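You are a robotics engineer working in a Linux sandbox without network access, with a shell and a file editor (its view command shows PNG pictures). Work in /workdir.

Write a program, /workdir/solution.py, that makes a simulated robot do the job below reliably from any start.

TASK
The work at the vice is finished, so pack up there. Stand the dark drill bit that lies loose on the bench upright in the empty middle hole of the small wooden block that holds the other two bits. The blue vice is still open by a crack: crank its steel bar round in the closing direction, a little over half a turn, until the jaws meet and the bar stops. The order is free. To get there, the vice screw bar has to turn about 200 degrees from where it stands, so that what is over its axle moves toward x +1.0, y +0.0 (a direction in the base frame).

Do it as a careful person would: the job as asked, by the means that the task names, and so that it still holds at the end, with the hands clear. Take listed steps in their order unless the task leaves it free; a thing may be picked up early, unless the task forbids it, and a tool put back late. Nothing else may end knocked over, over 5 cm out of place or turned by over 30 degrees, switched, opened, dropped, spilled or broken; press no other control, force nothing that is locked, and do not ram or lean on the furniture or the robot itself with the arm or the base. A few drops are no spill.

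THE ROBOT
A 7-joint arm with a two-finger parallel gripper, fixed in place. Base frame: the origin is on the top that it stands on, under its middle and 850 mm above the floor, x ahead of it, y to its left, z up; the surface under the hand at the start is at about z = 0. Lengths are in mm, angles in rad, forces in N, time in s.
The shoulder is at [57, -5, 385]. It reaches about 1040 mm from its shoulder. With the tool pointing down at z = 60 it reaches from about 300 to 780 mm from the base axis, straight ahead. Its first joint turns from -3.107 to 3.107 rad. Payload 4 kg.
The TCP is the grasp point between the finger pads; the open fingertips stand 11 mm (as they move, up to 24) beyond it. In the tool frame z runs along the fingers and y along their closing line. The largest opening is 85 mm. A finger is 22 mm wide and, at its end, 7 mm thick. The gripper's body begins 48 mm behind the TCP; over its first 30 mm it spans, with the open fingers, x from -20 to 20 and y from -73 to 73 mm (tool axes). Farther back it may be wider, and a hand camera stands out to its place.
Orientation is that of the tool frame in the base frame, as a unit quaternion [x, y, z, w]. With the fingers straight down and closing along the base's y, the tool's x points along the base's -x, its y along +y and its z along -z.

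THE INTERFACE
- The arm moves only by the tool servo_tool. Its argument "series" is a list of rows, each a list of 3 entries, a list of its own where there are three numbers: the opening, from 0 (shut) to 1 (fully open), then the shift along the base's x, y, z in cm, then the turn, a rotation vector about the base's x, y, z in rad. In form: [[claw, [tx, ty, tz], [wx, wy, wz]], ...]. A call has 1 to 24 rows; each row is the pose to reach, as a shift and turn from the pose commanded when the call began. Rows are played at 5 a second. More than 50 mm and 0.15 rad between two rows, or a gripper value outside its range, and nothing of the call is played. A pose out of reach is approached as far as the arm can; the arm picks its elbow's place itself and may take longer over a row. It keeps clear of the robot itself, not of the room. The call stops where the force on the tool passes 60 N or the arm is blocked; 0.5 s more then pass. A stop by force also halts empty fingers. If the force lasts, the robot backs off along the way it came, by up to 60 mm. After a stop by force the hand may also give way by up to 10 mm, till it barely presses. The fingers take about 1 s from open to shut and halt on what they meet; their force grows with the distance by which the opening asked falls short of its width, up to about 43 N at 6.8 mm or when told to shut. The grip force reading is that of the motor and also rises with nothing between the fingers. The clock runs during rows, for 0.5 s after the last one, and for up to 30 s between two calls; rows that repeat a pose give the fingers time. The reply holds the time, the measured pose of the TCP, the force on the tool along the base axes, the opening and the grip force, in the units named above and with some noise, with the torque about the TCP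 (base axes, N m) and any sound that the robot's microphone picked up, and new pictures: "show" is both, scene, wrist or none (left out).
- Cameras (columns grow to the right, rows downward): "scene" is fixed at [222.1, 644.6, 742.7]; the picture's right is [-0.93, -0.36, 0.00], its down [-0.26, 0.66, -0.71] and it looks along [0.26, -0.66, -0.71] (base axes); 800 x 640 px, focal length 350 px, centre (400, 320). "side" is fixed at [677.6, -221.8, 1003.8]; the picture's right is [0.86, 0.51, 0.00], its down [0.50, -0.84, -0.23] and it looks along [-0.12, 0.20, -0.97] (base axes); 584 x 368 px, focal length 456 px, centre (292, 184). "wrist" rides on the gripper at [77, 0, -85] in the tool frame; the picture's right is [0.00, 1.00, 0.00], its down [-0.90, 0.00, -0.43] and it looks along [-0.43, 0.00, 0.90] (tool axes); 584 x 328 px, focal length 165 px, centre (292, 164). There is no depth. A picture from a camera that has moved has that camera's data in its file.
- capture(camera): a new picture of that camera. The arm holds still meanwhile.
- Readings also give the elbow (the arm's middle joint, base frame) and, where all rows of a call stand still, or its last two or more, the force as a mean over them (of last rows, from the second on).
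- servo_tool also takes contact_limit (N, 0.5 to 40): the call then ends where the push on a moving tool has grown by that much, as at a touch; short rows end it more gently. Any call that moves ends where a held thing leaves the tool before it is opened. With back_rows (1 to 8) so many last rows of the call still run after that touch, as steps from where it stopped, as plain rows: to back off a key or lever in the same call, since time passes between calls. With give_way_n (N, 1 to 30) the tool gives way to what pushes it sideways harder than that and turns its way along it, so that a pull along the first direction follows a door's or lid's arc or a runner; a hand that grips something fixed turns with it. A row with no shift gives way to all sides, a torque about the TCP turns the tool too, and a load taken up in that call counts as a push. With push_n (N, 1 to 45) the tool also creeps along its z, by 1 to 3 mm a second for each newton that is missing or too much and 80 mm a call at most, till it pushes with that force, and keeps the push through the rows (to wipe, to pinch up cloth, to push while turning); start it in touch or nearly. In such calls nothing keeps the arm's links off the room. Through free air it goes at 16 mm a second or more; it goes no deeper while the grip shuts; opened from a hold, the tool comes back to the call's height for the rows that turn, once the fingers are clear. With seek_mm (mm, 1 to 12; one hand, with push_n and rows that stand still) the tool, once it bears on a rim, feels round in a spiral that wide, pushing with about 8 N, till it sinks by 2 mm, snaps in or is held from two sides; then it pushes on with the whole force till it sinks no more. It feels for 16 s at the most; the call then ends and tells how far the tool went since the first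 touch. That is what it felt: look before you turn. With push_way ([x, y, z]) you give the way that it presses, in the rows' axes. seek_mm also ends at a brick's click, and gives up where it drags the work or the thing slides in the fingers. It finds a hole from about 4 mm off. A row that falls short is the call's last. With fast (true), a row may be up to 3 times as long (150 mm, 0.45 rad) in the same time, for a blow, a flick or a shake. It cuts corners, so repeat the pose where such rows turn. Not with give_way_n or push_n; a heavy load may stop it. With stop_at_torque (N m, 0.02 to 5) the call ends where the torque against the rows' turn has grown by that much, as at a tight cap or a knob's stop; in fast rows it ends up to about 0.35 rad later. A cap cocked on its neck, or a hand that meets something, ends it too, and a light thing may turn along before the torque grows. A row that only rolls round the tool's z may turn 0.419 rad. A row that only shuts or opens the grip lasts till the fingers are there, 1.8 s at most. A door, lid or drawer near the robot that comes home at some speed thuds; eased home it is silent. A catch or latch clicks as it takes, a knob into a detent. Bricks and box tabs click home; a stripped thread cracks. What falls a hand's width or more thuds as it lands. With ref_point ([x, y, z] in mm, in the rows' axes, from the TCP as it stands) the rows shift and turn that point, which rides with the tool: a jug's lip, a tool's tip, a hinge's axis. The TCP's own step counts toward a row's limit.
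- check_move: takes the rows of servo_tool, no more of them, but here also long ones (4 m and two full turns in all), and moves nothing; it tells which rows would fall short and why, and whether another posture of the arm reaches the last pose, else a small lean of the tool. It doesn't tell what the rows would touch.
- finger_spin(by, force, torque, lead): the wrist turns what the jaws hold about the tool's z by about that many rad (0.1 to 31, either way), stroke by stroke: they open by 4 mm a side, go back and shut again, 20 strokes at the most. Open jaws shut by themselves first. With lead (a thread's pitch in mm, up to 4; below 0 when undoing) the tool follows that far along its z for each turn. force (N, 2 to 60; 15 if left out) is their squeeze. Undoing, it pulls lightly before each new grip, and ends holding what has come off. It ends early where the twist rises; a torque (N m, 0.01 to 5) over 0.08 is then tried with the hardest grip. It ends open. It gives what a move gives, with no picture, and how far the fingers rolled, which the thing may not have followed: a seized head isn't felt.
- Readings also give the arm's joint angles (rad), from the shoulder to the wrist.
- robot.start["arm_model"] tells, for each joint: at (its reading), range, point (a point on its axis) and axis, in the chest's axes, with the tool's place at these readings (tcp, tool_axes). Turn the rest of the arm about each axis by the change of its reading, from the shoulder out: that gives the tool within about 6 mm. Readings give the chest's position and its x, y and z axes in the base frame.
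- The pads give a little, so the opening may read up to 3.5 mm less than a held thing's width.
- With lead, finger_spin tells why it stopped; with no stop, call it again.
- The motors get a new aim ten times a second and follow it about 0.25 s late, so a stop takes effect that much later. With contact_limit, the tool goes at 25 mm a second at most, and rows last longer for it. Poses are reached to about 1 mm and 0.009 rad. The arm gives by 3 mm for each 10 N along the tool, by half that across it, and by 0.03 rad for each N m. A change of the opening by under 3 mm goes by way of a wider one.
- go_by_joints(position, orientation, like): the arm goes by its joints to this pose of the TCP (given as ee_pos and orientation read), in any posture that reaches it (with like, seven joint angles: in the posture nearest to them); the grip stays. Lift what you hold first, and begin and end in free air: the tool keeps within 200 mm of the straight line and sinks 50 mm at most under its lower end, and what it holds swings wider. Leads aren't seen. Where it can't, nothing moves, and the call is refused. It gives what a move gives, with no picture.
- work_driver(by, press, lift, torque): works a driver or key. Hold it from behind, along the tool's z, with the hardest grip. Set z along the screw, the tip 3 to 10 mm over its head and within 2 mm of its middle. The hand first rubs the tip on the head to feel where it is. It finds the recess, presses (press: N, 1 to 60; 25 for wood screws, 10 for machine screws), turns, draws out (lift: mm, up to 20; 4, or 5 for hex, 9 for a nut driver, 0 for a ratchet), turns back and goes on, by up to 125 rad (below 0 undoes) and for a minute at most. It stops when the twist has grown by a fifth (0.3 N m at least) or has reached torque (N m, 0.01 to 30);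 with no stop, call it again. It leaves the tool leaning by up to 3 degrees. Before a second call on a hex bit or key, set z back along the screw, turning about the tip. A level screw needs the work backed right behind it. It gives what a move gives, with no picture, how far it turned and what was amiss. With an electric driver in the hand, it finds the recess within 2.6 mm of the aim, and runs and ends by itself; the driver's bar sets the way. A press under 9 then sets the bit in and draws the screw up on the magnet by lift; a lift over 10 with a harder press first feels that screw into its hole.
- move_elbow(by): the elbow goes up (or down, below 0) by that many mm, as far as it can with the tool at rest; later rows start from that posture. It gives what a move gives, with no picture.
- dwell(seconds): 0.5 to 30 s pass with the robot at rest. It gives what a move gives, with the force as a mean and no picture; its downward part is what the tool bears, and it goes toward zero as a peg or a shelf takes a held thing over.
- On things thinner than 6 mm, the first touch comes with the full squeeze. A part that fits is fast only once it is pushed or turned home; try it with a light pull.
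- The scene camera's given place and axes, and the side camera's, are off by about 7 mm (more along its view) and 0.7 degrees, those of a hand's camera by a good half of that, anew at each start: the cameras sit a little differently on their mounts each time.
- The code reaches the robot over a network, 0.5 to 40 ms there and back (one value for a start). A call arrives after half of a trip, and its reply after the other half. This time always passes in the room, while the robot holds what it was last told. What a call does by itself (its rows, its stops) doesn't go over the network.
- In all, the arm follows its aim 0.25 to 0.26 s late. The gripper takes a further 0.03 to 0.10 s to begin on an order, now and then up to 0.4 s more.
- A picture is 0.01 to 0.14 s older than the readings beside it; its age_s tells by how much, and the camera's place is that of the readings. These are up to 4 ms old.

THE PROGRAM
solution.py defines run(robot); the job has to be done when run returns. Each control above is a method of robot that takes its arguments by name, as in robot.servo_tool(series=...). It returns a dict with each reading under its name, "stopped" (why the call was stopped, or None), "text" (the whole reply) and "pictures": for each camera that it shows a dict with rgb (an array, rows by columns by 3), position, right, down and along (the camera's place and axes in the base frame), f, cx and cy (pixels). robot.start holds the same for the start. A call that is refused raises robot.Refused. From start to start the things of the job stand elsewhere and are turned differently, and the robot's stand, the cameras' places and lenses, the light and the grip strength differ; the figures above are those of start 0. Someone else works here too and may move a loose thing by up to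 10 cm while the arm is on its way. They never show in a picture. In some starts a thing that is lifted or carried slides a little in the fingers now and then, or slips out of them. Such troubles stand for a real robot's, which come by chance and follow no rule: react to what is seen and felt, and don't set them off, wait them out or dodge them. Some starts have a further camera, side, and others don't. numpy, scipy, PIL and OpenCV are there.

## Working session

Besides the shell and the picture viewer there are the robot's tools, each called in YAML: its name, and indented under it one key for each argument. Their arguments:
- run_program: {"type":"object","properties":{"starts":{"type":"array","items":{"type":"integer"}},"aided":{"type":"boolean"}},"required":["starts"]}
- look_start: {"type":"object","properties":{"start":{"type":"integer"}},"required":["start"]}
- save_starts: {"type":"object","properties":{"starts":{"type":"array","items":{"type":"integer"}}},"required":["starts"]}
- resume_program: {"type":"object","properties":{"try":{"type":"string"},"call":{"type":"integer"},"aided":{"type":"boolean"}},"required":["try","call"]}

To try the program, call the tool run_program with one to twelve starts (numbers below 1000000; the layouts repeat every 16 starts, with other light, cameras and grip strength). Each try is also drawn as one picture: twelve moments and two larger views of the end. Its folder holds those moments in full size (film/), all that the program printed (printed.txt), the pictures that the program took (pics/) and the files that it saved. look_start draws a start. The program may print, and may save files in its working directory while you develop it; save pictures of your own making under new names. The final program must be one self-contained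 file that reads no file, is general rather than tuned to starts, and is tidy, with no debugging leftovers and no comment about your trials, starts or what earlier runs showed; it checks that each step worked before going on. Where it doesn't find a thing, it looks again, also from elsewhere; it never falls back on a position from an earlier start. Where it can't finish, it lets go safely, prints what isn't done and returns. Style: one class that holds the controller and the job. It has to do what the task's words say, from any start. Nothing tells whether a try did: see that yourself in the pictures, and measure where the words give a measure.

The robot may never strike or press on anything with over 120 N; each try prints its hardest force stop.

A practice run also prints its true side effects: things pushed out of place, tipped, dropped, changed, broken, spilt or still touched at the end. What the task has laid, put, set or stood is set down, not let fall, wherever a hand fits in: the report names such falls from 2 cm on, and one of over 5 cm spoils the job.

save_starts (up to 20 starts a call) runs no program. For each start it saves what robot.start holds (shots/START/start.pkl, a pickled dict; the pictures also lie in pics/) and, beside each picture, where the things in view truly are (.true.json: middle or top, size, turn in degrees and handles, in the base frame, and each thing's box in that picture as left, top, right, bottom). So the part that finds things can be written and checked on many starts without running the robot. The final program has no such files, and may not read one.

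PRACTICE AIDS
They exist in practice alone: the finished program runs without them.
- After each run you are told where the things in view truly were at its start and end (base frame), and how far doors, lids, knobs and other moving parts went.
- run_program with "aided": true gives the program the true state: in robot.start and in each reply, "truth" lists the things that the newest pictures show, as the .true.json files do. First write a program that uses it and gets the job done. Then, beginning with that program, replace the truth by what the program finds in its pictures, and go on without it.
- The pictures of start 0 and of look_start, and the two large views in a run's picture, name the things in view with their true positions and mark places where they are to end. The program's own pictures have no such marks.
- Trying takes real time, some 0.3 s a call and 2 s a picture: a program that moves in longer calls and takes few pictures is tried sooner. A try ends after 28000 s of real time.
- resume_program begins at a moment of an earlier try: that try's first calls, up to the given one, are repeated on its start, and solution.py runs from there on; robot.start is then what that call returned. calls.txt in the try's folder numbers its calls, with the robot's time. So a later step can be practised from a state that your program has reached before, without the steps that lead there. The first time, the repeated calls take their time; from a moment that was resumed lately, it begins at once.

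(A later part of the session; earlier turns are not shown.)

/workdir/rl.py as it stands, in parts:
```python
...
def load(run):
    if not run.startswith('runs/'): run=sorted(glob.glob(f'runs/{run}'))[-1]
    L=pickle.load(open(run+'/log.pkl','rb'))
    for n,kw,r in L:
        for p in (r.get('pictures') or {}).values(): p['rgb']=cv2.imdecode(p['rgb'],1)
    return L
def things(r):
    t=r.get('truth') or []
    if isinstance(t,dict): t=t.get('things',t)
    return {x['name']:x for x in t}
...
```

```bash
cd /workdir && cat p3a.py
```

```text
# ---------------------------------------------------------------- the robot and its job

class Setback(Exception):
    """A step didn't work as it should."""


class PackUp:
    def __init__(self, robot):
        self.robot = robot
        self.state = robot.start
        self.opening = 1.0
        self.mount = None
        self.views = self.terrain = self.block = self.offcut = self.vice = None
        self.expected = None    # where the loose bit should be
        self.rest = None        # the pose of the pads at which the bit was taken by its tip
        self.foot = None        # the shank's end in the tool frame, while the bit is held by its tip

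    # ------------------------------------------------------------ readings

    @property
    def pos(self):
        return np.array(self.state["ee_pos"], float)

    @property
    def axes(self):
        return Rotation.from_quat(self.state["orientation"]).as_matrix()

    @property
    def gap(self):
        return self.state["finger_gap"]

    def pose_of(self, point=TCP):
        """The measured pose of a point that rides with the tool."""
        heading = bearing_of(self.axes[:, 1]) - 90.0
        tilt = np.degrees(np.arctan2(self.axes[:, 2] @ direction(heading), -self.axes[2, 2]))
        return make_pose(self.pos + self.axes @ point, heading, tilt)

    def holds_bit(self):
        return self.opening == 0.0 and 3.5 < self.gap < 8.5

    def check_hold(self):
        if not self.holds_bit():
            self.expected, self.foot = SimpleNamespace(centre=at_height(self.pos, 10.0), axis=None), None
            raise Setback("the bit isn't in the fingers")

    # ------------------------------------------------------------ motion

    def rows(self, poses):
        return [[self.opening, ((pose[:3] - self.pos) / 10.0).tolist(),
                 Rotation.from_matrix(attitude(*pose[3:]) @ self.axes.T).as_rotvec().tolist()] for pose in poses]

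    def follow(self, poses, **options):
        """Take the TCP through closely spaced poses, and tell whether it got to the last."""
        for part in np.array_split(poses, -(-len(poses) // 16)):
            self.state = self.robot.servo_tool(series=self.rows(part), **options)
            if self.state["stopped"] or np.linalg.norm(self.pos - part[-1, :3]) > 6.0:
                return False
        return True

    def move(self, *goals, point=TCP, step=45.0, **options):
        """Take a point of the tool straight from goal to goal."""
        return self.follow(path([self.pose_of(point), *goals], point, step), **options)

    def touch(self, goal, point, limit=3.0, step=3.0):
        """Feel toward a goal, and tell whether something was met before it."""
        return not self.move(goal, point=point, step=step, contact_limit=limit)

    def settle(self, goal, point, within=0.3):
        for _ in range(4):
            if np.linalg.norm((goal - self.pose_of(point))[:3]) > within:
                self.move(goal, point=point)

    def reaches(self, *goals, point=TCP):
        poses = path([self.pose_of(point), *goals], point)
        some = poses[np.unique(np.linspace(0, len(poses) - 1, 24).astype(int))]
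        return "would fall short" not in self.robot.check_move(series=self.rows(some))["text"]

    def hold_still(self, rows, **options):
        self.state = self.robot.servo_tool(series=[[self.opening, [0, 0, 0], [0, 0, 0]]] * rows, **options)

    def set_gap(self, gap):
        self.opening = gap / FULL_GAP
        self.hold_still(2)

    def rise(self, z):
        if self.pos[2] < z - 3.0:
            self.move(raised(self.pose_of(), z - self.pos[2]))

    def unwind(self, pose):
        """Go by the joints to a pose high over the bench, into a posture with room to all sides."""
        self.rise(SAFE_HEIGHT + 60.0)
        azimuth = bearing_of(pose)
        like = np.r_[np.radians(azimuth), 0.8, 0.0, 1.3, 0.0, 1.1, np.radians(pose[3] - azimuth - 180.0)]
        self.state = self.robot.go_by_joints(
            position=pose[:3].tolist(), orientation=Rotation.from_matrix(attitude(*pose[3:])).as_quat().tolist(),
            like=like.tolist())

    def travel(self, goal):
        """Take the empty hand to a pose over everything on the way, and tell whether it got there."""
        def route():
            here = self.pose_of()
            z = max(here[2], goal[2])
            z += max(self.overlap([raised(here, z - here[2]), raised(goal, z - goal[2])]) + 25.0, 0.0)
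            return [raised(here, z - here[2]), raised(goal, z - goal[2]), goal]

        if self.state["joint angles"][5] < 0.1 or not self.reaches(*route()):
            self.unwind(make_pose(at_height(unit(goal[:2]) * 550.0, SAFE_HEIGHT + 60.0), bearing_of(goal) + 180.0))
        return self.reaches(*route()) and self.move(*route())

    # ------------------------------------------------------------ room to move

    def ground(self, points):
        """The height of what stands under these points."""
        heights = height_under(self.terrain, points)
        if self.block is not None:
            along, across = (np.abs((points - self.block.top) @ direction(self.block.bearing + a)) for a in (0.0, 90.0))
            heights = np.where((along < BLOCK[0] / 2.0) & (across < BLOCK[1] / 2.0), BLOCK[2], heights)
            heights = np.where(np.hypot(along - HOLE_PITCH, across) < 16.0, STANDING_TOP, heights)
        return heights

    def overlap(self, corners, load=(), point=TCP):
        """How far the hand and its load would reach into things, along straight moves of a point of the tool."""
        poses = path([corners[0], *corners], point, 10.0)
        points = swept(poses, np.array([*hand_points(self.gap), *load]))
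        return (self.ground(points) - points[..., 2]).max()

    # ------------------------------------------------------------ looking

    def look(self):
        self.hold_still(1, show="wrist")
        return make_view(self.state["pictures"]["wrist"], self.gap, np.zeros(6) if self.mount is None else self.mount)

    def look_at(self, target, heading, offsets):
        """Views of a target from camera places given as (ahead, to the left, up) from it."""
        views = []
        for ahead, left, up in offsets:
            camera = target + ahead * direction(heading) + left * direction(heading + 90.0) + up * UP
            lift = self.overlap([aim(camera, target, heading)], point=CAMERA) + 25.0
            if self.travel(tcp_pose(aim(camera + max(lift, 0.0) * UP, target, heading), CAMERA)):
                views.append(self.look())
        if len(views) < 2:
            raise Setback("a place can't be looked at")
        return views

    def survey(self, camera_poses):
        """Look over the whole bench; note its heights, the bit block and the offcut."""
        self.rise(SAFE_HEIGHT)
        self.set_gap(FULL_GAP)
        self.unwind(tcp_pose(camera_poses[0], CAMERA))
        self.views = []
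        for pose in camera_poses:
            self.move(pose, point=CAMERA)
            self.views.append(self.look())
        if self.mount is None:
            self.mount = calibrate(self.views, BENCH)
        self.terrain = height_map(self.views, BENCH)
        self.offcut = find_box(self.views, OFFCUT, BENCH[0], BENCH[2]) or self.offcut
        self.note_block(self.views, BENCH[0], BENCH[2])

    def note_block(self, views, centre, reach):
        """Find the bit block, with its bearing toward the taller of its two bits."""
        block = find_box(views, BLOCK, centre, reach)
        if block is not None:
            ends = [block.top + way * HOLE_PITCH * direction(block.bearing) for way in (1, -1)]
            block.bearing += 180.0 * np.argmax([standing_looks(views, end, 95.0, 110.0) for end in ends])
            self.block = block
        return block is not None

    def sight(self, search):
        """The result of a search, with the bench surveyed anew as long as it gives none."""
        for camera_poses in SURVEYS[::-1]:
            found = search()
            if found is not None:
                return found
            self.survey(camera_poses)
        return search()
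```

```bash
cd /workdir && cat p3b.py; cat wrap.py rl.py build.sh
```

```text
    # ------------------------------------------------------------ the vice

    def find_vice(self):
        """The bar's hub, plane and angle, sought at both ends of the blue body."""
        blue = find_blue(self.views)
        if blue is None:
            return None
        axle = np.cross(UP, CLOSING_WAY)
        for way in np.sign((blue - BENCH[0]) @ axle) * np.array([1.0, -1.0]):
            hub, views = at_height(blue, 45.0) + way * 145.0 * axle, []
            for _ in range(2):
                views += self.look_at_bar(hub, way)
                bars = find_rods(views, BAR, hub, 130.0, np.arange(-40.0, 135.0, 7.0))
                if not bars or bars[0].score < 0.3:
                    break
                hub = bars[0].centre
            else:
                bearing = bearing_of(CLOSING_WAY)
                if abs(bars[0].axis @ CLOSING_WAY) > 0.7:
                    bearing = bearing_of(bars[0].axis * np.sign(bars[0].axis @ CLOSING_WAY))
                angle = np.degrees(np.arctan2(bars[0].axis[2], bars[0].axis @ direction(bearing)))
                return SimpleNamespace(hub=hub, bearing=bearing, side=way, angle=angle, turned=0.0)
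        return None

    def look_at_bar(self, hub, side):
        offsets = [(110.0, 70.0 * side, 240.0), (50.0, 0.0, 240.0), (100.0, -110.0 * side, 210.0)]
        return self.look_at(hub, bearing_of(CLOSING_WAY) + 180.0, offsets)

    def ball_pose(self, angle):
        """The pose of the pads round the ball at this angle, leaning away from the vice's jaw."""
        vice = self.vice
        tilt = np.interp(angle, [60.0, 200.0, 235.0], [-32.0, -38.0, -45.0])
        return make_pose(vice.hub + BAR_ARM * direction(vice.bearing, angle), vice.bearing + 180.0, tilt)

    def ball_angle(self):
        arm = self.pose_of(BALL)[:3] - self.vice.hub
        return (np.degrees(np.arctan2(arm[2], arm @ direction(self.vice.bearing))) + 60.0) % 360.0 - 60.0

    def crank(self):
        """Take a ball of the bar over the top as far as the hand has room; gives the turn, and whether the bar stopped."""
        start = LAST_ANGLE + 10.0 + (self.vice.angle - LAST_ANGLE - 10.0) % 180.0
        grip = self.ball_pose(start)
        self.set_gap(BALL_GAP)
        before = tcp_pose(grip, BALL + [0.0, 0.0, 50.0])
        if not (self.travel(raised(before, SAFE_HEIGHT - before[2])) and self.move(before)):
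            raise Setback("the vice's bar is out of reach")
        try:
            if self.touch(grip, BALL, limit=6.0, step=6.0):
                raise Setback("something is in the way of the vice's bar")
            self.set_gap(BALL_WIDTH - 3.5)
            stops = []
            while self.ball_angle() > LAST_ANGLE + 2.0 and len(stops) < 8:
                if self.gap < BALL_WIDTH - 2.5:
                    break
                if not self.turn_ball(max(self.ball_angle() - 25.0, LAST_ANGLE)):
                    stops.append(self.ball_angle())
                    if len(stops) > 1 and stops[-2] - stops[-1] < 2.0:
                        return start - stops[-1], True
            return start - self.ball_angle(), False
        finally:
            self.set_gap(BALL_GAP)
            self.move(self.pose_of(BALL), point=BALL + [0.0, 0.0, 50.0])
            self.rise(SAFE_HEIGHT)

    def turn_ball(self, goal):
        """One piece of the arc, easing off whatever force doesn't act along it."""
        self.hold_still(3)
        angle, force = self.ball_angle(), np.array(self.state["wrist_force"])
        along = direction(self.vice.bearing, angle - 90.0)
        shift = self.pose_of(BALL)[:3] - self.ball_pose(angle)[:3] + 0.15 * (force - along * (force @ along))
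        arc = [tcp_pose(self.ball_pose(a) + np.r_[shift, 0.0, 0.0], BALL) for a in np.linspace(angle, goal, 9)[1:]]
        return self.follow(np.array(arc), contact_limit=12.0)

    def close_vice(self):
        """One stroke of the bar; tells whether the vice is shut after it."""
        self.vice = vice = self.vice or self.sight(self.find_vice)
        if vice is None:
            raise Setback("the vice's bar isn't to be seen")
        felt, stopped = self.crank()
        angle = bar_angle(self.look_at_bar(vice.hub, vice.side), vice)
        turn = (vice.angle - angle + 15.0) % 180.0 - 15.0
        vice.angle, vice.turned = angle, vice.turned + turn
        return stopped and abs(turn - felt) < 10.0 and vice.turned > CLOSING_TURN - 25.0

    # ------------------------------------------------------------ finding the bit

    def loose_bits(self, views, centre, reach):
        """Likely places of the loose bit, best first."""
        rods = find_rods(views, BIT, at_height(centre, 10.0), reach, np.arange(3.0, 70.0, 5.0), count=6)
        return [rod for rod in rods if rod.score > 0.25 and rod.centre[2] > -5.0 and abs(pitch_of(rod.axis)) < 50.0]

    def examine(self, guess):
        """The bit as close views from both sides of it show it, if it lies near a guess."""
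        for _ in range(3):
            heading = bearing_of(guess.axis)
            heading = min((heading, heading + 180.0), key=lambda h: abs(wrap(h - bearing_of(guess.centre) - 150.0)))
            views = self.look_at(guess.centre, heading, [(-30.0, 50.0, 190.0), (-30.0, -50.0, 190.0)])
            rods = self.loose_bits(views, guess.centre, 140.0)
            if not rods:
                return None
            near = np.linalg.norm(rods[0].centre - guess.centre) < 25.0 and abs(rods[0].axis @ guess.axis) > 0.85
            guess = rods[0]
            if near:
                return tell_ends(views, guess)
        return None

    def find_bit(self):
        """The loose bit: where it is expected, round about there, or anywhere on the bench."""
        def guesses():
            if self.expected is not None:
                if self.expected.axis is not None:
                    yield self.expected
                place = self.expected.centre
                offsets = [(0.0, 90.0, 270.0), (-110.0, 0.0, 270.0), (0.0, -90.0, 270.0), (70.0, 0.0, 270.0)]
                yield from self.loose_bits(self.look_at(place, bearing_of(place) + 130.0, offsets), place, 260.0)[:2]
            else:
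                yield from self.loose_bits(self.views, BENCH[0], BENCH[2])[:3]
            for camera_poses in SURVEYS[::-1]:
                self.survey(camera_poses)
                yield from self.loose_bits(self.views, BENCH[0], BENCH[2])[:3]

        doubtful = []
        for guess in guesses():
            self.set_gap(BIT_GAP)
            bit = self.examine(guess)
            if bit is not None and bit.score > 0.5:
                return bit
            doubtful += [bit] if bit is not None else []
        if not doubtful:
            raise Setback("the loose bit isn't to be seen")
        return max(doubtful, key=lambda bit: bit.score)

    # ------------------------------------------------------------ laying the bit ready

    def find_offcut(self):
        if self.offcut is not None:
            views = self.look_at(self.offcut.top, bearing_of(self.offcut.top) + 120.0, [(-30.0, 60.0, 260.0), (-30.0, -60.0, 260.0)])
            self.offcut = find_box(views, OFFCUT, self.offcut.top, 260.0)
        return self.offcut

    def choose_rest(self, bit):
        """Where on an edge of the offcut the bit is to lie, and the way its tip is to point."""
        offcut, choices = self.offcut, []
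        for bearing in (offcut.bearing + 90.0, offcut.bearing - 90.0):
            for along in (-45.0, 45.0):
                edge = offcut.top + direction(bearing) * OFFCUT[1] / 2.0 + along * direction(offcut.bearing)
                taking = make_pose(edge + 24.0 * direction(bearing) + 50.0 * UP, bearing, TAKING_TILT)
                cost = max(self.overlap([taking], point=PADS) + 25.0, 0.0) + 0.1 * np.linalg.norm(edge - bit.centre)
                cost += 0.3 * max(220.0 - np.linalg.norm(taking[:3] + 100.0 * direction(bearing) - self.block.top), 0.0)
                choices.append((cost, edge + (OVERHANG - BIT_LENGTH / 2.0) * direction(bearing) + BIT_RADIUS * UP, bearing))
        return min(choices, key=lambda choice: choice[0])[1:]

    def choose_pinch(self, bit):
        """The pose of the fingertips round the bit that has most room, with the bit across the fingers."""
        choices = []
        pitch = pitch_of(bit.axis) if abs(pitch_of(bit.axis)) > 7.0 else 0.0
        for way in (1, -1):
            heading = bearing_of(way * bit.axis)
            for along in (0.0, 15.0, -15.0, 30.0, -30.0):
                pose = make_pose(bit.centre + along * bit.axis, heading, way * np.clip(pitch, -40.0, 40.0))
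                points = swept([tcp_pose(pose, TIPS)], hand_points(BIT_GAP + 6.0))
                cost = np.maximum(self.ground(points) - points[..., 2] - 4.0, 0.0).sum() / 5.0 + 0.1 * abs(along - 10.0)
                cost += max(abs(pose[3] - bearing_of(pose) - 170.0) - 100.0, 0.0) / 4.0
                choices.append((cost, pose, way, along, way * pitch))
        return min(choices, key=lambda choice: choice[0])[1:]

    def lay_ready(self, bit):
        """Pinch the bit from above and lay it on the offcut with its tip over the edge."""
        centre, bearing = self.choose_rest(bit)
        pinch, way, along, slope = self.choose_pinch(bit)
        laying = make_pose(centre + along * direction(bearing), bearing + 90.0 * (1 - way), pinch[4] - slope)
        self.expected = bit
        self.set_gap(BIT_GAP)
        if not self.travel(tcp_pose(raised(pinch, 55.0), TIPS)):
            raise Setback("the bit is out of reach")
        self.touch(raised(pinch, 6.0), TIPS, limit=5.0, step=6.0)
        self.settle(raised(pinch, 6.0), TIPS, within=0.6) if not self.state["stopped"] else None
        if self.pose_of(TIPS)[2] < pinch[2] + 9.0:
            self.touch(raised(pinch, -7.0), TIPS, step=2.0)
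        if self.pose_of(TIPS)[2] > pinch[2] + 1.0:
            raise Setback("there is no room for the fingers round the bit")
        self.set_gap(0.0)
        self.check_hold()
        held = self.axes.T @ (bit.centre + along * bit.axis - self.pos) * [0.0, 0.0, 1.0]
        load = [held + self.axes.T @ bit.axis * (s - along) for s in np.linspace(-55.0, 55.0, 12)]
        here = self.pose_of(held)
        z = max(here[2] + 15.0, CARRY_HEIGHT)
        z += max(self.overlap([raised(here, z - here[2]), raised(laying, z - laying[2])], load, held) + 10.0, 0.0)
        self.move(raised(here, z - here[2]), raised(laying, z - laying[2]), raised(laying, 12.0), point=held, step=20.0)
        self.check_hold()
        self.touch(raised(laying, -4.0), held, step=2.0)
        self.set_gap(BIT_GAP)
        self.move(raised(self.pose_of(), 30.0))
        self.expected = SimpleNamespace(centre=centre, axis=direction(bearing))

    # ------------------------------------------------------------ standing the bit in its hole

    def take_by_tip(self, bit):
        """Grip the overhanging tip with the tilted hand, deep between the pads."""
        axis = unit(at_height(bit.axis, 0.0))
        centre = at_height(bit.centre, OFFCUT[2] + BIT_RADIUS)
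        reach = BIT_LENGTH / 2.0 - min(overhang(bit, self.offcut) - 22.0, 14.0)
        self.rest = make_pose(centre + reach * axis, bearing_of(axis), TAKING_TILT)
        self.expected = bit
        self.set_gap(BIT_GAP)
        if not self.travel(tcp_pose(raised(self.rest, 45.0), PADS)):
            raise Setback("the bit's tip is out of reach")
        if self.touch(self.rest, PADS, limit=4.0, step=5.0):
            raise Setback("something is in the way of the bit's tip")
        self.settle(self.rest, PADS, within=0.6)
        self.set_gap(0.0)
        self.check_hold()
        self.foot = self.axes.T @ (centre - axis * BIT_LENGTH / 2.0 - self.pos) * [1.0, 0.0, 1.0]

    def upright_tilt(self):
        x, _, z = self.foot - PADS
        return np.degrees(np.arctan2(x, z))

    def choose_heading(self):
        """A heading for the insertion that keeps the hand off the other two bits and off what stands round."""
        block, choices = self.block, []
        for side in (1, -1):
            for turn in np.arange(-45.0, 16.0, 10.0):
                pose = make_pose(block.top - HOLE_DEPTH * UP, block.bearing + side * (90.0 + turn), self.upright_tilt())
                body = swept([tcp_pose(pose, self.foot)], hand_points(BIT_GAP)[45:])
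                cost = max((height_under(self.terrain, body) - body[..., 2]).max() + 20.0, 0.0) + 0.3 * abs(turn + 10.0)
                off_best = pose[3] - bearing_of(pose) - 260.0
                choices.append((cost + 0.2 * abs(off_best) + 3.0 * max(off_best - 60.0, 0.0), pose))
        for _, pose in sorted(choices, key=lambda choice: choice[0]):
            if self.reaches(raised(pose, 50.0), pose, point=self.foot):
                return pose[3]
        raise Setback("the bit block is out of reach")

    def carry(self, *goals):
        """Move the upright bit's foot low over the bench."""
        done = self.move(*goals, point=self.foot, step=25.0)
        self.check_hold()
        if not done:
            raise Setback("the way with the bit is blocked")

    def bring_to_block(self):
        """Swing the bit upright and take it to just over the block, beside the hole; gives that pose."""
        here = self.pose_of(self.foot)
        lifted = raised(here, CARRY_HEIGHT - here[2])
        self.carry(lifted, np.r_[lifted[:4], self.upright_tilt()])
        for _ in range(3):
            block, here, heading = self.block, self.pose_of(self.foot), self.choose_heading()
            beside = make_pose(block.top - 13.0 * direction(block.bearing) + 15.0 * UP, heading, self.upright_tilt())
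            normal = direction(block.bearing + 90.0)
            before = beside + np.r_[45.0 * normal * np.sign((here - beside)[:3] @ normal), 0.0, 0.0]
            way = np.linspace(here[:3], before[:3], 60)
            z = max(self.ground(way).max() + 15.0, CARRY_HEIGHT, here[2])
            self.carry(np.r_[here[:2], z, beside[3:]], raised(before, z - before[2]), raised(before, CARRY_HEIGHT - before[2]))
            blocked = self.touch(beside, self.foot, limit=4.0, step=5.0)
            self.check_hold()
            seen_block = fit_box([self.look()], BLOCK, block.top, block.bearing)
            if not blocked and seen_block.score > 0.15 and np.linalg.norm(seen_block.top - block.top) < 5.0:
                return beside
            self.find_block_again()
        raise Setback("the bit block isn't where it was seen")

    def find_block_again(self):
        """With the bit in the hand, look for the block from above the other bits."""
        here, views = self.pose_of(self.foot), []
        self.carry(raised(here, STANDING_TOP + 25.0 - here[2]))
        for left in (-60.0, 60.0):
            place = at_height(self.block.top + left * direction(here[3] + 90.0), STANDING_TOP + 25.0)
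            self.carry(make_pose(place, here[3], 5.0))
            views.append(self.look())
        self.carry(np.r_[self.pose_of(self.foot)[:4], here[4]])
        self.note_block(views, self.block.top, 220.0)

    def aim_at_hole(self, beside):
        """Stand the bit on the block to see where its foot is; gives the foot's pose in the hole's mouth."""
        if not self.touch(raised(beside, -25.0), self.foot, step=2.0):
            self.check_hold()
            raise Setback("the block's top wasn't felt")
        view = self.look()
        self.check_hold()
        foot = fit_foot(view, at_height(self.pose_of(self.foot), BLOCK[2]), self.pose_of(PADS)[:3])
        self.block = fit_box([view], BLOCK, self.block.top, self.block.bearing, spread=2.0)
        self.foot = self.axes.T @ (foot - self.pos)
        return make_pose(self.block.top, beside[3], self.upright_tilt())

    def insert(self):
        """Put the bit into the middle hole, down to its floor, and let go."""
        beside = self.bring_to_block()
        for _ in range(3):
            mouth = self.aim_at_hole(beside)
            self.carry(raised(self.pose_of(self.foot), 4.0), raised(mouth, 4.0))
            self.settle(raised(mouth, 4.0), self.foot)
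            self.touch(raised(mouth, -HOLE_DEPTH - 4.0), self.foot, limit=4.0, step=2.0)
            depth = mouth[2] - self.pose_of(self.foot)[2]
            if depth > HOLE_DEPTH - 5.0 or not self.holds_bit():
                break
            self.carry(raised(self.pose_of(self.foot), depth + 5.0), beside)
        else:
            raise Setback("the bit doesn't go into the hole")
        self.set_gap(BIT_GAP)
        self.move(self.pose_of(PADS), point=PADS + [0.0, 0.0, 60.0], step=15.0)
        self.expected, self.foot = SimpleNamespace(centre=at_height(self.block.top, 10.0), axis=None), None

    def check_block(self):
        """Look at the block from close by; tells whether a bit stands in its middle hole."""
        if self.block is None:
            return None
        heading = min((self.block.bearing + 90.0, self.block.bearing - 90.0),
                      key=lambda h: abs(wrap(h - bearing_of(self.block.top) - 230.0)))
        views = self.look_at(self.block.top, heading, [(-90.0, 50.0, 240.0), (-90.0, -50.0, 240.0), (30.0, 0.0, 250.0)])
        if not self.note_block(views, self.block.top, 220.0):
            return None
        return standing_looks(views[:2], self.block.top, 45.0, 95.0) > 0.3

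    def stand_bit(self):
        """One step toward the bit standing in its hole; tells whether it stands there."""
        self.set_gap(BIT_GAP)
        stands = self.sight(self.check_block)
        if stands is None:
            raise Setback("the bit block isn't to be seen")
        if not stands:
            if self.sight(self.find_offcut) is None:
                raise Setback("there is nothing to lay the bit on")
            bit = self.find_bit()
            if 28.0 < overhang(bit, self.offcut) < 46.0:
                self.take_by_tip(bit)
                self.insert()
            else:
                self.lay_ready(bit)
        return stands

    # ------------------------------------------------------------ the whole job

    def let_go(self):
        """Set down the bit if it is still held, and lift the open hand clear."""
        if self.holds_bit() and self.foot is not None:
            here = self.pose_of(self.foot)
            lying = raised(self.rest, 20.0) + np.r_[attitude(*self.rest[3:]) @ (self.foot - PADS), 0.0, 0.0]
            high = max(here[2], STANDING_TOP + 10.0)
            self.move(raised(here, high - here[2]), np.r_[lying[:2], high, lying[3], here[4]],
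                      np.r_[lying[:4], here[4]], lying, point=self.foot, step=25.0)
            self.touch(raised(self.rest, -3.0), PADS)
        elif self.holds_bit():
            self.touch(raised(self.pose_of(TIPS), -self.pose_of(TIPS)[2] - 3.0), TIPS, step=5.0)
        self.foot = None
        if self.gap < BIT_GAP - 2.0:
            self.set_gap(BIT_GAP)
        self.rise(SAFE_HEIGHT)

    def persist(self, step, tries):
        """Repeat a step until it tells that its part of the job is done."""
        for _ in range(tries):
            try:
                if step():
                    return True
            except (Setback, self.robot.Refused) as trouble:
                print(f"Trying again: {trouble}.")
                self.let_go()
        return False

    def run(self):
        self.survey(SURVEYS[0])
        shut = self.persist(self.close_vice, 6)
        stands = self.persist(self.stand_bit, 24)
        self.let_go()
        print("The vice is shut." if shut else "Not done: the vice isn't shut.")
        print("The bit stands in its hole." if stands else "Not done: the bit doesn't stand in its hole.")


def run(robot):
    PackUp(robot).run()


# ======== dev wrapper
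import pickle as _pickle, traceback as _tb, time as _time
def _pack(r):
    r=dict(r)
    if r.get('pictures'):
        r['pictures']={k:dict(p,rgb=cv2.imencode('.png',np.asarray(p['rgb']))[1]) for k,p in r['pictures'].items() if k=='wrist'}
    return r
class _Logged:
    def __init__(s,robot):
        s.robot=robot; s.start=robot.start; s.Refused=robot.Refused; s.log=[('start',{},_pack(robot.start))]
    def __getattr__(s,name):
        def call(**kw):
            try: r=getattr(s.robot,name)(**kw)
            except s.Refused as e:
                s.log.append((name,kw,{'refused':str(e)})); note('REFUSED',name,str(e)[:200]); raise
            s.log.append((name,kw,_pack(r))); return r
        return call
_notes=[]
def note(*a): _notes.append(' '.join(str(np.round(x,2)) if isinstance(x,(np.ndarray,float)) else str(x) for x in a))
def _short(x):
    if isinstance(x,SimpleNamespace): return '{'+' '.join(f'{k}={_short(v)}' for k,v in vars(x).items() if k in('top','bearing','score','centre','axis','hub','angle','turned'))+'}'
    if isinstance(x,(list,tuple)): return '['+' '.join(_short(v) for v in x[:4])+']'
    if isinstance(x,np.ndarray): return '('+','.join('%.1f'%v if abs(v)>1 else '%.2f'%v for v in x.ravel()[:6])+')'
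    if isinstance(x,(float,np.floating)): return '%.2f'%x
    return str(x)
_job=[None]
def _truth(j):
    t=j.state.get('truth') or []
    return ' '.join(f"T:{x['centre']} {x['yaw']} {x['tilt']}" if 'bit' in x['name'] else f"V:{x['now']}" for x in t if x['name'] in('medium drill bit','vice screw bar'))
def _trace(f,name):
    def g(*a,**k):
        if a and isinstance(a[0],PackUp): _job[0]=a[0]
        try: r=f(*a,**k); return r
        except Exception as e: r='!'+repr(e)[:80]; raise
        except BaseException: r='END'; raise
        finally:
            j=_job[0]; s=j.state if j else {}
            extra=f" | p{_short(j.pose_of())} g{s['finger_gap']} F{s['wrist_force']} q6={s['joint angles'][5]:.1f} {(s.get('stopped') or '')[:30]} {_truth(j)}" if a and isinstance(a[0],PackUp) else ''
            note(f"#{len(j.robot.log)-1 if j and hasattr(j.robot,'log') and isinstance(j.robot,_Logged) else ''}",name,_short(r),extra)
    return g
for _n in 'unwind find_vice turn_ball crank close_vice loose_bits examine choose_rest choose_pinch lay_ready take_by_tip choose_heading bring_to_block find_block_again aim_at_hole insert check_block let_go touch survey'.split():
    if hasattr(PackUp,_n): setattr(PackUp,_n,_trace(getattr(PackUp,_n),_n))
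for _n in 'bar_angle fit_foot overhang standing_looks find_box calibrate'.split(): globals()[_n]=_trace(globals()[_n],_n)
_run=run
def run(robot):
    r=_Logged(robot)
    try: _run(r)
    except Exception: print(_tb.format_exc()[-700:])
    finally:
        _pickle.dump(r.log,open('log.pkl','wb')); open('notes.txt','w').write('\n'.join(_notes)+'\n')
import pickle,cv2,glob,numpy as np
def load(run):
    if not run.startswith('runs/'): run=sorted(glob.glob(f'runs/{run}'))[-1]
    L=pickle.load(open(run+'/log.pkl','rb'))
    for n,kw,r in L:
        for p in (r.get('pictures') or {}).values(): p['rgb']=cv2.imdecode(p['rgb'],1)
    return L
def things(r):
    t=r.get('truth') or []
    if isinstance(t,dict): t=t.get('things',t)
    return {x['name']:x for x in t}
def shots(L): return [r for n,kw,r in L[1:] if r.get('pictures')]
class Refused(Exception): pass
class End(BaseException): pass
class Replay:
    Refused=Refused
    def __init__(s,L): s.L=L; s.start=L[0][2]; s.i=0
    def __getattr__(s,name):
        def call(**kw):
            s.i+=1
            if s.i>=len(s.L) or s.L[s.i][0]!=name: raise End(f'diverged at {s.i}')
            r=s.L[s.i][2]
            if 'refused' in r: raise Refused(r['refused'])
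            return r
        return call
#!/bin/sh
cd /workdir; cat p1_head.py p2a.py p2b.py p3a.py p3b.py > solution.py
[ -n "$2" ] && cat $2 >> solution.py
[ "$1" = dev ] && cat wrap.py >> solution.py
python3 -c "import solution"
```

```bash
cd /workdir; ls runs | tail -30; cut -c1-230 runs/013_start5/notes.txt
```

```text
002_start0
003_start0
004_start0
005_start0
006_start14
006_start2
006_start3
006_start5
007_start2
007_start3
008_start2
008_start5
009_start1
009_start3
010_start0
011_start16
011_start19
012_start17
012_start18
012_start20
012_start21
012_start22
012_start23
012_start25
012_start27
012_start29
012_start30
013_start5
#2 unwind None  | p(540.3,-415.0,245.2,89.9,-7.8) g85.3 F[-0.7, 0.4, 0.8] q6=1.1  T:[651.0, -28.0, 3.0] 180.0 90 V:200.0
#20 calibrate (-0.66,0.80,-8.0,0.08,-0.41,-0.48) 
#20 find_box {top=(499.4,-140.2,35.0) bearing=4.34 score=0.27} 
#20 find_box {top=(617.4,-313.1,30.0) bearing=64.68 score=0.28} 
#20 standing_looks -0.06 
#20 standing_looks 0.66 
#20 survey None  | p(590.8,-424.2,216.8,230.2,-14.9) g85.3 F[0.2, -0.7, 0.1] q6=1.4  T:[651.0, -28.0, 3.0] 180.0 90 V:200.0
#26 unwind None  | p(529.2,150.5,260.4,195.7,0.03) g85.3 F[-0.2, 0.2, -0.3] q6=1.0  T:[651.0, -28.0, 3.0] 180.0 90 V:200.0
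#45 find_vice {hub=(829.2,199.7,48.0) bearing=-0.04 angle=19.21 turned=0.00}  | p(711.6,309.6,142.2,180.1,-33.4) g85.3 F[0.3, -0.5, 0.2] q6=0.3  T:[651.0, -28.0, 3.0] 180.0 90 V:200.0
#51 touch False  | p(752.5,198.4,30.6,179.7,-37.7) g36.7 F[-0.5, 0.9, -0.1] q6=-0.1  T:[651.0, -28.0, 3.0] 180.0 90 V:200.0
#54 turn_ball True  | p(748.6,199.7,59.9,180.0,-36.4) g12.1 F[-7.9, -0.5, -1.5] q6=-0.0  T:[651.0, -28.0, 3.0] 180.0 90 V:177.4
#56 turn_ball True  | p(758.9,199.2,94.2,179.7,-36.4) g12.1 F[-3.2, -0.2, -0.7] q6=0.1  T:[651.0, -28.0, 3.0] 180.0 90 V:149.8
#58 turn_ball True  | p(782.9,198.8,119.0,179.7,-35.0) g12.1 F[-2.3, -1.2, 1.0] q6=0.2  T:[651.0, -28.0, 3.0] 180.0 90 V:123.9
#60 turn_ball True  | p(814.7,198.2,130.6,180.4,-33.2) g12.1 F[-0.6, -0.9, 1.7] q6=0.4  T:[651.0, -28.0, 3.0] 180.0 90 V:97.9
#62 turn_ball True  | p(846.8,198.0,128.0,179.6,-32.6) g12.1 F[-1.5, -2.4, 2.0] q6=0.5  T:[651.0, -28.0, 3.0] 180.0 90 V:73.1
#64 turn_ball True  | p(872.8,197.8,114.4,179.8,-31.9) g12.1 F[-0.7, -2.5, 0.5] q6=0.6  T:[651.0, -28.0, 3.0] 180.0 90 V:50.8
#67 crank [146.53 False]  | p(848.4,196.6,198.2,180.3,-31.5) g35.7 F[-0.2, -1.2, -1.5] q6=0.6  T:[651.0, -28.0, 3.0] 180.0 90 V:50.8
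#79 bar_angle 39.00 
#79 close_vice False  | p(709.7,310.7,145.1,180.1,-33.4) g35.7 F[0.6, -0.7, -0.4] q6=0.3  T:[651.0, -28.0, 3.0] 180.0 90 V:50.8
#85 touch False  | p(765.6,198.7,5.4,179.9,-41.9) g35.7 F[0.6, -0.4, -0.2] q6=-0.2  T:[651.0, -28.0, 3.0] 180.0 90 V:50.8
#88 turn_ball True  | p(748.7,197.1,31.2,180.0,-37.1) g11.1 F[-3.2, -3.3, -3.7] q6=-0.1  T:[651.0, -28.0, 3.0] 180.0 90 V:27.8
#90 turn_ball False  | p(749.5,200.1,61.4,180.5,-38.1) g6.8 F[-0.1, 0.8, 0.3] q6=-0.1 stopped in row 8: the held thi T:[651.0, -28.0, 3.0] 180.0 90 V:13.1
#93 crank [45.53 False]  | p(715.0,200.6,198.9,180.5,-38.1) g36.4 F[0.0, -0.5, 0.2] q6=0.1  T:[651.0, -28.0, 3.0] 180.0 90 V:13.1
#105 bar_angle 5.00 
#105 close_vice False  | p(712.1,308.4,142.5,180.0,-33.4) g36.4 F[0.1, -0.1, -0.8] q6=0.3  T:[651.0, -28.0, 3.0] 180.0 90 V:13.1
#111 touch False  | p(752.1,201.2,44.3,179.9,-37.2) g36.4 F[-0.2, 0.2, -0.2] q6=-0.1  T:[651.0, -28.0, 3.0] 180.0 90 V:13.1
#114 turn_ball False  | p(750.3,196.7,61.3,180.0,-36.0) g12.1 F[0.2, 0.1, -0.4] q6=0.0 stopped in row 8: the force on T:[651.0, -28.0, 3.0] 180.0 90 V:0.0
#116 turn_ball False  | p(750.2,196.6,61.3,179.9,-36.3) g12.1 F[-0.1, 0.4, -2.1] q6=-0.0 stopped in row 4: the force on T:[651.0, -28.0, 3.0] 180.0 90 V:-0.0
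#119 crank [11.42 True]  | p(719.0,196.5,201.0,180.0,-36.5) g35.6 F[1.0, 0.6, 0.1] q6=0.2  T:[651.0, -28.0, 3.0] 180.0 90 V:-0.0
#131 bar_angle 4.00 
#131 close_vice False  | p(712.1,307.0,143.1,180.2,-33.2) g35.6 F[0.1, 1.0, -0.7] q6=0.3  T:[651.0, -28.0, 3.0] 180.0 90 V:-0.0
#137 touch False  | p(750.2,198.8,49.4,180.0,-37.2) g35.6 F[0.1, -0.6, -0.2] q6=-0.1  T:[651.0, -28.0, 3.0] 180.0 90 V:-0.0
#140 turn_ball False  | p(750.3,196.9,49.2,179.6,-36.8) g12.2 F[1.6, -2.5, 0.0] q6=-0.0 stopped in row 3: the force on T:[651.0, -28.0, 3.0] 180.0 90 V:0.1
#142 turn_ball False  | p(750.2,196.9,49.3,180.1,-37.1) g12.2 F[1.9, -2.9, 0.1] q6=-0.1 stopped in row 4: the force on T:[651.0, -28.0, 3.0] 180.0 90 V:0.1
#145 crank [1.37 True]  | p(715.6,199.5,197.9,180.1,-36.8) g35.7 F[-0.8, -0.2, -0.3] q6=0.1  T:[651.0, -28.0, 3.0] 180.0 90 V:-0.0
#157 bar_angle 3.00 
#157 close_vice True  | p(713.9,305.3,142.6,180.4,-33.1) g35.7 F[0.2, 0.2, -0.2] q6=0.3  T:[651.0, -28.0, 3.0] 180.0 90 V:-0.0
#171 find_box {top=(617.3,-312.8,30.0) bearing=65.23 score=0.27} 
#171 standing_looks -0.07 
#171 standing_looks 0.61 
#171 standing_looks -0.03 
#171 check_block False  | p(540.4,-279.1,176.5,154.6,-14.7) g15.6 F[-0.5, -0.6, -0.2] q6=0.5  T:[651.0, -28.0, 3.0] 180.0 90 V:-0.0
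#179 find_box {top=(499.3,-140.0,35.0) bearing=4.09 score=0.31} 
#179 loose_bits [{centre=(650.6,-33.4,1.9) axis=(-0.03,1.00,0.02) score=0.51} {centre=(636.7,-336.0,24.2) axis=(0.42,0.90,-0.13) score=0.35} {centre=(844.3,0.47,32.5) axis=(0.88,0.05,-0.47) score=0.25}]  | p(549.4,-80.5,205.4,104.
#188 loose_bits [{centre=(650.8,-31.0,1.1) axis=(-0.03,1.00,0.00) score=0.66} {centre=(595.8,-3.2,39.4) axis=(0.79,-0.19,0.59) score=0.38}]  | p(697.7,16.5,108.4,91.5,0.97) g15.6 F[0.0, -0.2, -0.5] q6=1.0  T:[651.0, -28.0, 3.0] 18
#188 examine {centre=(650.7,-27.5,1.1) axis=(-0.03,1.00,0.00) score=0.66}  | p(697.7,16.5,108.4,91.5,0.97) g15.6 F[0.0, -0.2, -0.5] q6=1.0  T:[651.0, -28.0, 3.0] 180.0 90 V:-0.0
#188 overhang 0.00 
#188 choose_rest [(541.7,-102.8,38.0) 94.09]  | p(697.7,16.5,108.4,91.5,0.97) g15.6 F[0.0, -0.2, -0.5] q6=1.0  T:[651.0, -28.0, 3.0] 180.0 90 V:-0.0
#188 choose_pinch [(650.2,-12.5,1.1,91.7,0.00) 1 15.00 0.00]  | p(697.7,16.5,108.4,91.5,0.97) g15.6 F[0.0, -0.2, -0.5] q6=1.0  T:[651.0, -28.0, 3.0] 180.0 90 V:-0.0
#193 touch False  | p(649.2,-14.7,30.1,91.6,-0.00) g15.6 F[-0.5, 1.2, 0.3] q6=0.8  T:[651.0, -28.0, 3.0] 180.0 90 V:-0.0
#196 touch True  | p(649.3,-13.4,24.3,91.6,0.08) g15.6 F[0.1, -0.5, 0.4] q6=0.8 stopped in row 6: the force on T:[651.0, -28.0, 3.0] 180.0 90 V:-0.0
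#199 touch True  | p(540.5,-87.5,59.2,94.1,0.00) g5.8 F[0.2, 0.5, 0.7] q6=0.6 stopped in row 9: the force on T:[542.0, -102.0, 38.0] -176.0 90 V:-0.0
#201 lay_ready None  | p(539.4,-87.1,89.3,94.1,0.00) g15.9 F[0.5, 0.5, -0.4] q6=0.6  T:[541.0, -102.0, 38.0] -176.0 90 V:-0.0
#214 find_box {top=(617.5,-312.7,30.0) bearing=65.14 score=0.27} 
#214 standing_looks 0.02 
#214 standing_looks 0.63 
#214 standing_looks -0.01 
#214 check_block False  | p(543.6,-279.0,178.8,155.3,-14.8) g15.9 F[-0.5, 0.0, 1.3] q6=0.5  T:[541.0, -102.0, 38.0] -176.0 90 V:-0.0
#222 find_box {top=(499.4,-140.1,35.0) bearing=4.09 score=0.31} 
#231 loose_bits [{centre=(540.6,-103.8,36.6) axis=(-0.09,1.00,0.02) score=0.72} {centre=(540.8,-108.5,37.2) axis=(-0.09,0.99,0.11) score=0.68} {centre=(542.5,-123.0,38.2) axis=(-0.07,0.97,0.24) score=0.54} {centre=(550.6,-26.9,23.
#231 examine {centre=(540.3,-100.3,36.6) axis=(-0.09,1.00,0.02) score=0.72}  | p(591.0,-52.7,143.7,93.7,1.1) g15.9 F[0.7, -0.1, 0.0] q6=0.9  T:[541.0, -102.0, 38.0] -176.0 90 V:-0.0
#231 overhang 38.73 
#231 overhang 38.73 
#236 touch False  | p(534.6,-59.7,44.8,95.2,-49.7) g15.9 F[-0.8, 1.0, 1.1] q6=0.6  T:[541.0, -102.0, 38.0] -176.0 90 V:-0.0
#238 take_by_tip None  | p(536.5,-59.3,45.4,94.6,-50.1) g5.6 F[-0.1, 1.0, -0.8] q6=0.6  T:[540.0, -102.0, 38.0] -175.0 91 V:-0.0
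#249 choose_heading -19.86  | p(543.4,-154.1,145.6,94.6,39.7) g5.6 F[-1.4, 0.2, -0.1] q6=1.4  T:[543.0, -147.0, 103.0] 162.0 1 V:-0.0
#252 touch False  | p(615.1,-301.1,134.0,-20.1,39.5) g5.6 F[-0.3, -0.3, -0.3] q6=0.4  T:[622.0, -303.0, 91.0] 47.0 1 V:-0.0
#253 bring_to_block (623.0,-300.9,45.0,-19.9,39.7)  | p(615.2,-301.2,134.1,-20.1,39.5) g5.6 F[-1.2, 0.2, 0.0] q6=0.4  T:[622.0, -303.0, 91.0] 47.0 1 V:-0.0
#254 touch True  | p(616.6,-299.8,120.3,-19.6,40.0) g5.6 F[0.2, -0.5, 0.6] q6=0.4 stopped in row 10: the force o T:[624.0, -303.0, 77.0] 48.0 1 V:-0.0
#255 fit_foot (624.5,-303.0,30.0) 
#255 aim_at_hole (619.5,-313.8,30.0,-19.9,39.0)  | p(616.6,-299.8,120.3,-19.6,40.0) g5.6 F[0.2, 0.1, 0.7] q6=0.4  T:[624.0, -303.0, 77.0] 48.0 1 V:-0.0
#261 touch True  | p(612.0,-311.0,119.9,-19.5,38.9) g5.6 F[0.4, 0.4, -0.9] q6=0.4 stopped in row 4: the force on T:[618.0, -313.0, 77.0] 48.0 2 V:-0.0
#263 touch True  | p(616.4,-299.2,120.0,-19.9,40.0) g5.6 F[-0.1, -0.7, 0.2] q6=0.4 stopped in row 10: the force o T:[624.0, -302.0, 77.0] 48.0 1 V:-0.0
#264 fit_foot (623.8,-301.3,30.0) 
#264 aim_at_hole (619.5,-313.8,30.0,-19.9,39.0)  | p(615.8,-298.3,120.0,-20.0,40.0) g5.6 F[0.2, -0.3, 0.4] q6=0.4  T:[623.0, -301.0, 77.0] 48.0 1 V:-0.0
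#269 touch True  | p(613.9,-310.7,120.4,-20.0,39.2) g5.6 F[-1.2, -0.4, 1.1] q6=0.4 stopped in row 5: the force on T:[620.0, -313.0, 77.0] 48.0 2 V:-0.0
#271 touch True  | p(615.1,-298.1,120.2,-19.8,40.0) g5.6 F[0.0, -0.1, 0.3] q6=0.4 stopped in row 9: the force on T:[622.0, -300.0, 77.0] 48.0 1 V:-0.0
#272 fit_foot (623.2,-300.4,30.0) 
#272 aim_at_hole (619.9,-313.7,30.0,-19.9,39.1)  | p(615.1,-298.1,120.2,-19.8,40.0) g5.6 F[-0.7, 0.1, 0.3] q6=0.4  T:[622.0, -300.0, 77.0] 48.0 1 V:-0.0
#278 touch True  | p(613.3,-311.1,98.5,-20.0,39.1) g5.6 F[-0.3, 0.6, 1.1] q6=0.4 stopped in row 14: the force o T:[620.0, -314.0, 55.0] 48.0 2 V:-0.0
#280 insert None  | p(576.1,-299.6,145.0,-20.1,39.2) g15.9 F[-0.4, 0.2, -0.1] q6=0.4  T:[618.0, -313.0, 55.0] 47.0 0 V:-0.0
#288 unwind None  | p(507.3,-212.2,260.0,157.3,-0.11) g15.9 F[0.1, 0.1, 0.9] q6=1.0  T:[618.0, -313.0, 55.0] 47.0 0 V:-0.0
#295 find_box {top=(618.4,-312.9,30.0) bearing=65.08 score=0.27} 
#295 standing_looks -0.02 
#295 standing_looks 0.65 
#295 standing_looks 0.37 
#295 check_block True  | p(546.3,-276.2,179.8,154.5,-14.9) g15.9 F[0.8, 0.1, 0.7] q6=0.5  T:[618.0, -313.0, 55.0] 47.0 0 V:-0.0
#296 let_go None  | p(547.8,-276.7,200.8,154.5,-14.9) g15.9 F[0.1, -0.3, -0.3] q6=0.5  T:[618.0, -313.0, 55.0] 47.0 0 V:-0.0
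```

```bash
cd /workdir && cat mont.py crop.py; cat > t9.py <<'EOF'
from rl import *
L=load('013_start5')
ims=[]
for i in (253,255,264,272):
    r=L[i][2]; print(i,L[i][0],list((r.get('pictures') or {})))
    if r.get('pictures'):
        im=r['pictures']['wrist']['rgb']
        ims.append(im)
full=cv2.resize(ims[1],None,fx=2,fy=2,interpolation=cv2.INTER_CUBIC)
cv2.imwrite('v/a.png',full[...,::-1])
for i,(n,kw,r) in enumerate(L):
    if i%8==0 and 'elbow' in r: print(i,r['t'],np.round(r['elbow']),np.round(r['joint angles'],1))
print({k:v for k,v in things(L[255][2]).items() if 'block' in k})
EOF
python3 t9.py
```

```text
import sys,cv2,numpy as np
def mont(imgs,cols,out,scale=1):
    h=max(i.shape[0] for i in imgs); w=max(i.shape[1] for i in imgs)
    rows=(len(imgs)+cols-1)//cols
    M=np.zeros((rows*h,cols*w,3),np.uint8)
    for k,i in enumerate(imgs):
        M[k//cols*h:k//cols*h+i.shape[0],k%cols*w:k%cols*w+i.shape[1]]=i
    if scale!=1: M=cv2.resize(M,None,fx=scale,fy=scale,interpolation=cv2.INTER_CUBIC if scale>1 else cv2.INTER_AREA)
    cv2.imwrite(out,M)
if __name__=='__main__':
    mont([cv2.imread(f) for f in sys.argv[4:]],int(sys.argv[2]),sys.argv[1],float(sys.argv[3]))
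import cv2,sys
from mont import mont
# out cols scale gamma file:x0,y0,x1,y1 ...
ims=[]
for a in sys.argv[5:]:
    f,b=a.split(':'); x0,y0,x1,y1=map(int,b.split(','))
    im=cv2.imread(f)[y0:y1,x0:x1]
    ims.append((255*(im/255.)**float(sys.argv[4])).astype('uint8'))
mont(ims,int(sys.argv[2]),sys.argv[1],float(sys.argv[3]))
253 servo_tool ['wrist']
255 servo_tool ['wrist']
264 servo_tool ['wrist']
272 servo_tool ['wrist']
0 0.0 [250. -24. 759.] [-0.1  0.5  0.6  1.5 -0.3  1.2 -2.4]
8 11.6 [293. -23. 736.] [-0.1  0.6  0.1  1.6  0.1  0.9 -1.5]
16 21.8 [306. -87. 714.] [-0.3  0.7 -0.4  1.6  0.4  0.7 -0.3]
24 39.0 [331. 110. 688.] [ 0.4  0.8  0.2  1.7  0.3  0.1 -0.6]
32 47.4 [314. 238. 624.] [ 0.8  1.   0.3  1.4  0.3  0.3 -0.9]
40 53.2 [381. 110. 636.] [ 0.3  0.9  0.   1.2  0.1  0.7 -0.4]
56 73.8 [380. 182. 592.] [ 0.5  1.1  0.3  1.5  0.2  0.1 -0.7]
64 86.7 [443. 115. 519.] [ 0.3  1.2  0.   0.8  0.3  0.6 -0.5]
80 98.0 [323. 233. 617.] [ 0.7  1.   0.3  1.4  0.2  0.3 -0.8]
88 108.8 [391. 207. 546.] [ 0.6  1.2  0.4  1.5  0.2 -0.1 -0.7]
96 116.7 [341. 104. 678.] [ 0.4  0.8  0.2  1.7  0.2  0.1 -0.5]
104 121.5 [322. 234. 615.] [ 0.7  1.   0.3  1.4  0.2  0.3 -0.8]
112 130.9 [385. 205. 548.] [ 0.6  1.2  0.4  1.5  0.2 -0.1 -0.7]
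136 151.2 [362. 208. 596.] [ 0.6  1.   0.4  1.6  0.2 -0.1 -0.7]
144 162.4 [358. 202. 604.] [ 0.6  1.   0.4  1.6  0.2 -0.1 -0.7]
152 167.4 [377. 113. 640.] [ 0.4  0.9  0.1  1.2  0.1  0.7 -0.4]
184 198.2 [384.  58. 648.] [ 0.2  0.9  0.3  1.5 -0.4  0.8 -1.3]
192 203.2 [420.  47. 599.] [ 0.1  1.   0.3  1.3 -0.4  0.9 -1.3]
200 216.7 [398. -13. 639.] [-0.   0.9  0.2  1.7 -0.4  0.6 -1. ]
232 241.4 [377.  25. 661.] [ 0.1  0.8  0.4  1.5 -0.4  0.9 -1.1]
256 267.3 [ 341. -160.  651.] [-0.5  0.9  0.1  1.9 -2.4  0.4 -0.6]
264 275.6 [ 356. -142.  650.] [-0.4  0.9  0.2  1.9 -2.5  0.4 -0.5]
272 284.5 [ 357. -139.  647.] [-0.4  0.9  0.2  1.9 -2.5  0.4 -0.6]
280 294.8 [ 330. -141.  676.] [-0.5  0.8  0.2  2.  -2.4  0.4 -0.6]
288 317.3 [ 254. -116.  739.] [-0.5  0.6 -0.1  1.6  0.1  1.   0. ]
296 324.6 [ 274. -141.  718.] [-0.6  0.7 -0.1  1.7  0.   0.5  0.1]
{'bit block slot': {'name': 'bit block slot', 'top': [618.0, -313.0, 7.0], 'size': [7.0, 7.0], 'yaw': -115.0}, 'drill bit block': {'name': 'drill bit block', 'centre': [618.0, -313.0, 15.0], 'size': [120.0, 40.0, 30.0], 'yaw': -115.0, 'tilt': 0, 'foot_top_z': [0.0, 30.0]}, 'marked pine block': {'name': 'marked pine block', 'centre': [500.0, -140.0, 18.0], 'size': [200.0, 90.0, 35.0], 'yaw': -176.0, 'tilt': 0, 'foot_top_z': [0.0, 35.0]}, 'polystyrene block': {'name': 'polystyrene block', 'centre': [552.0, -704.0, 67.0], 'size': [130.0, 75.0, 133.0], 'yaw': -157.0, 'tilt': 0, 'foot_top_z': [0.0, 133.0]}}
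```

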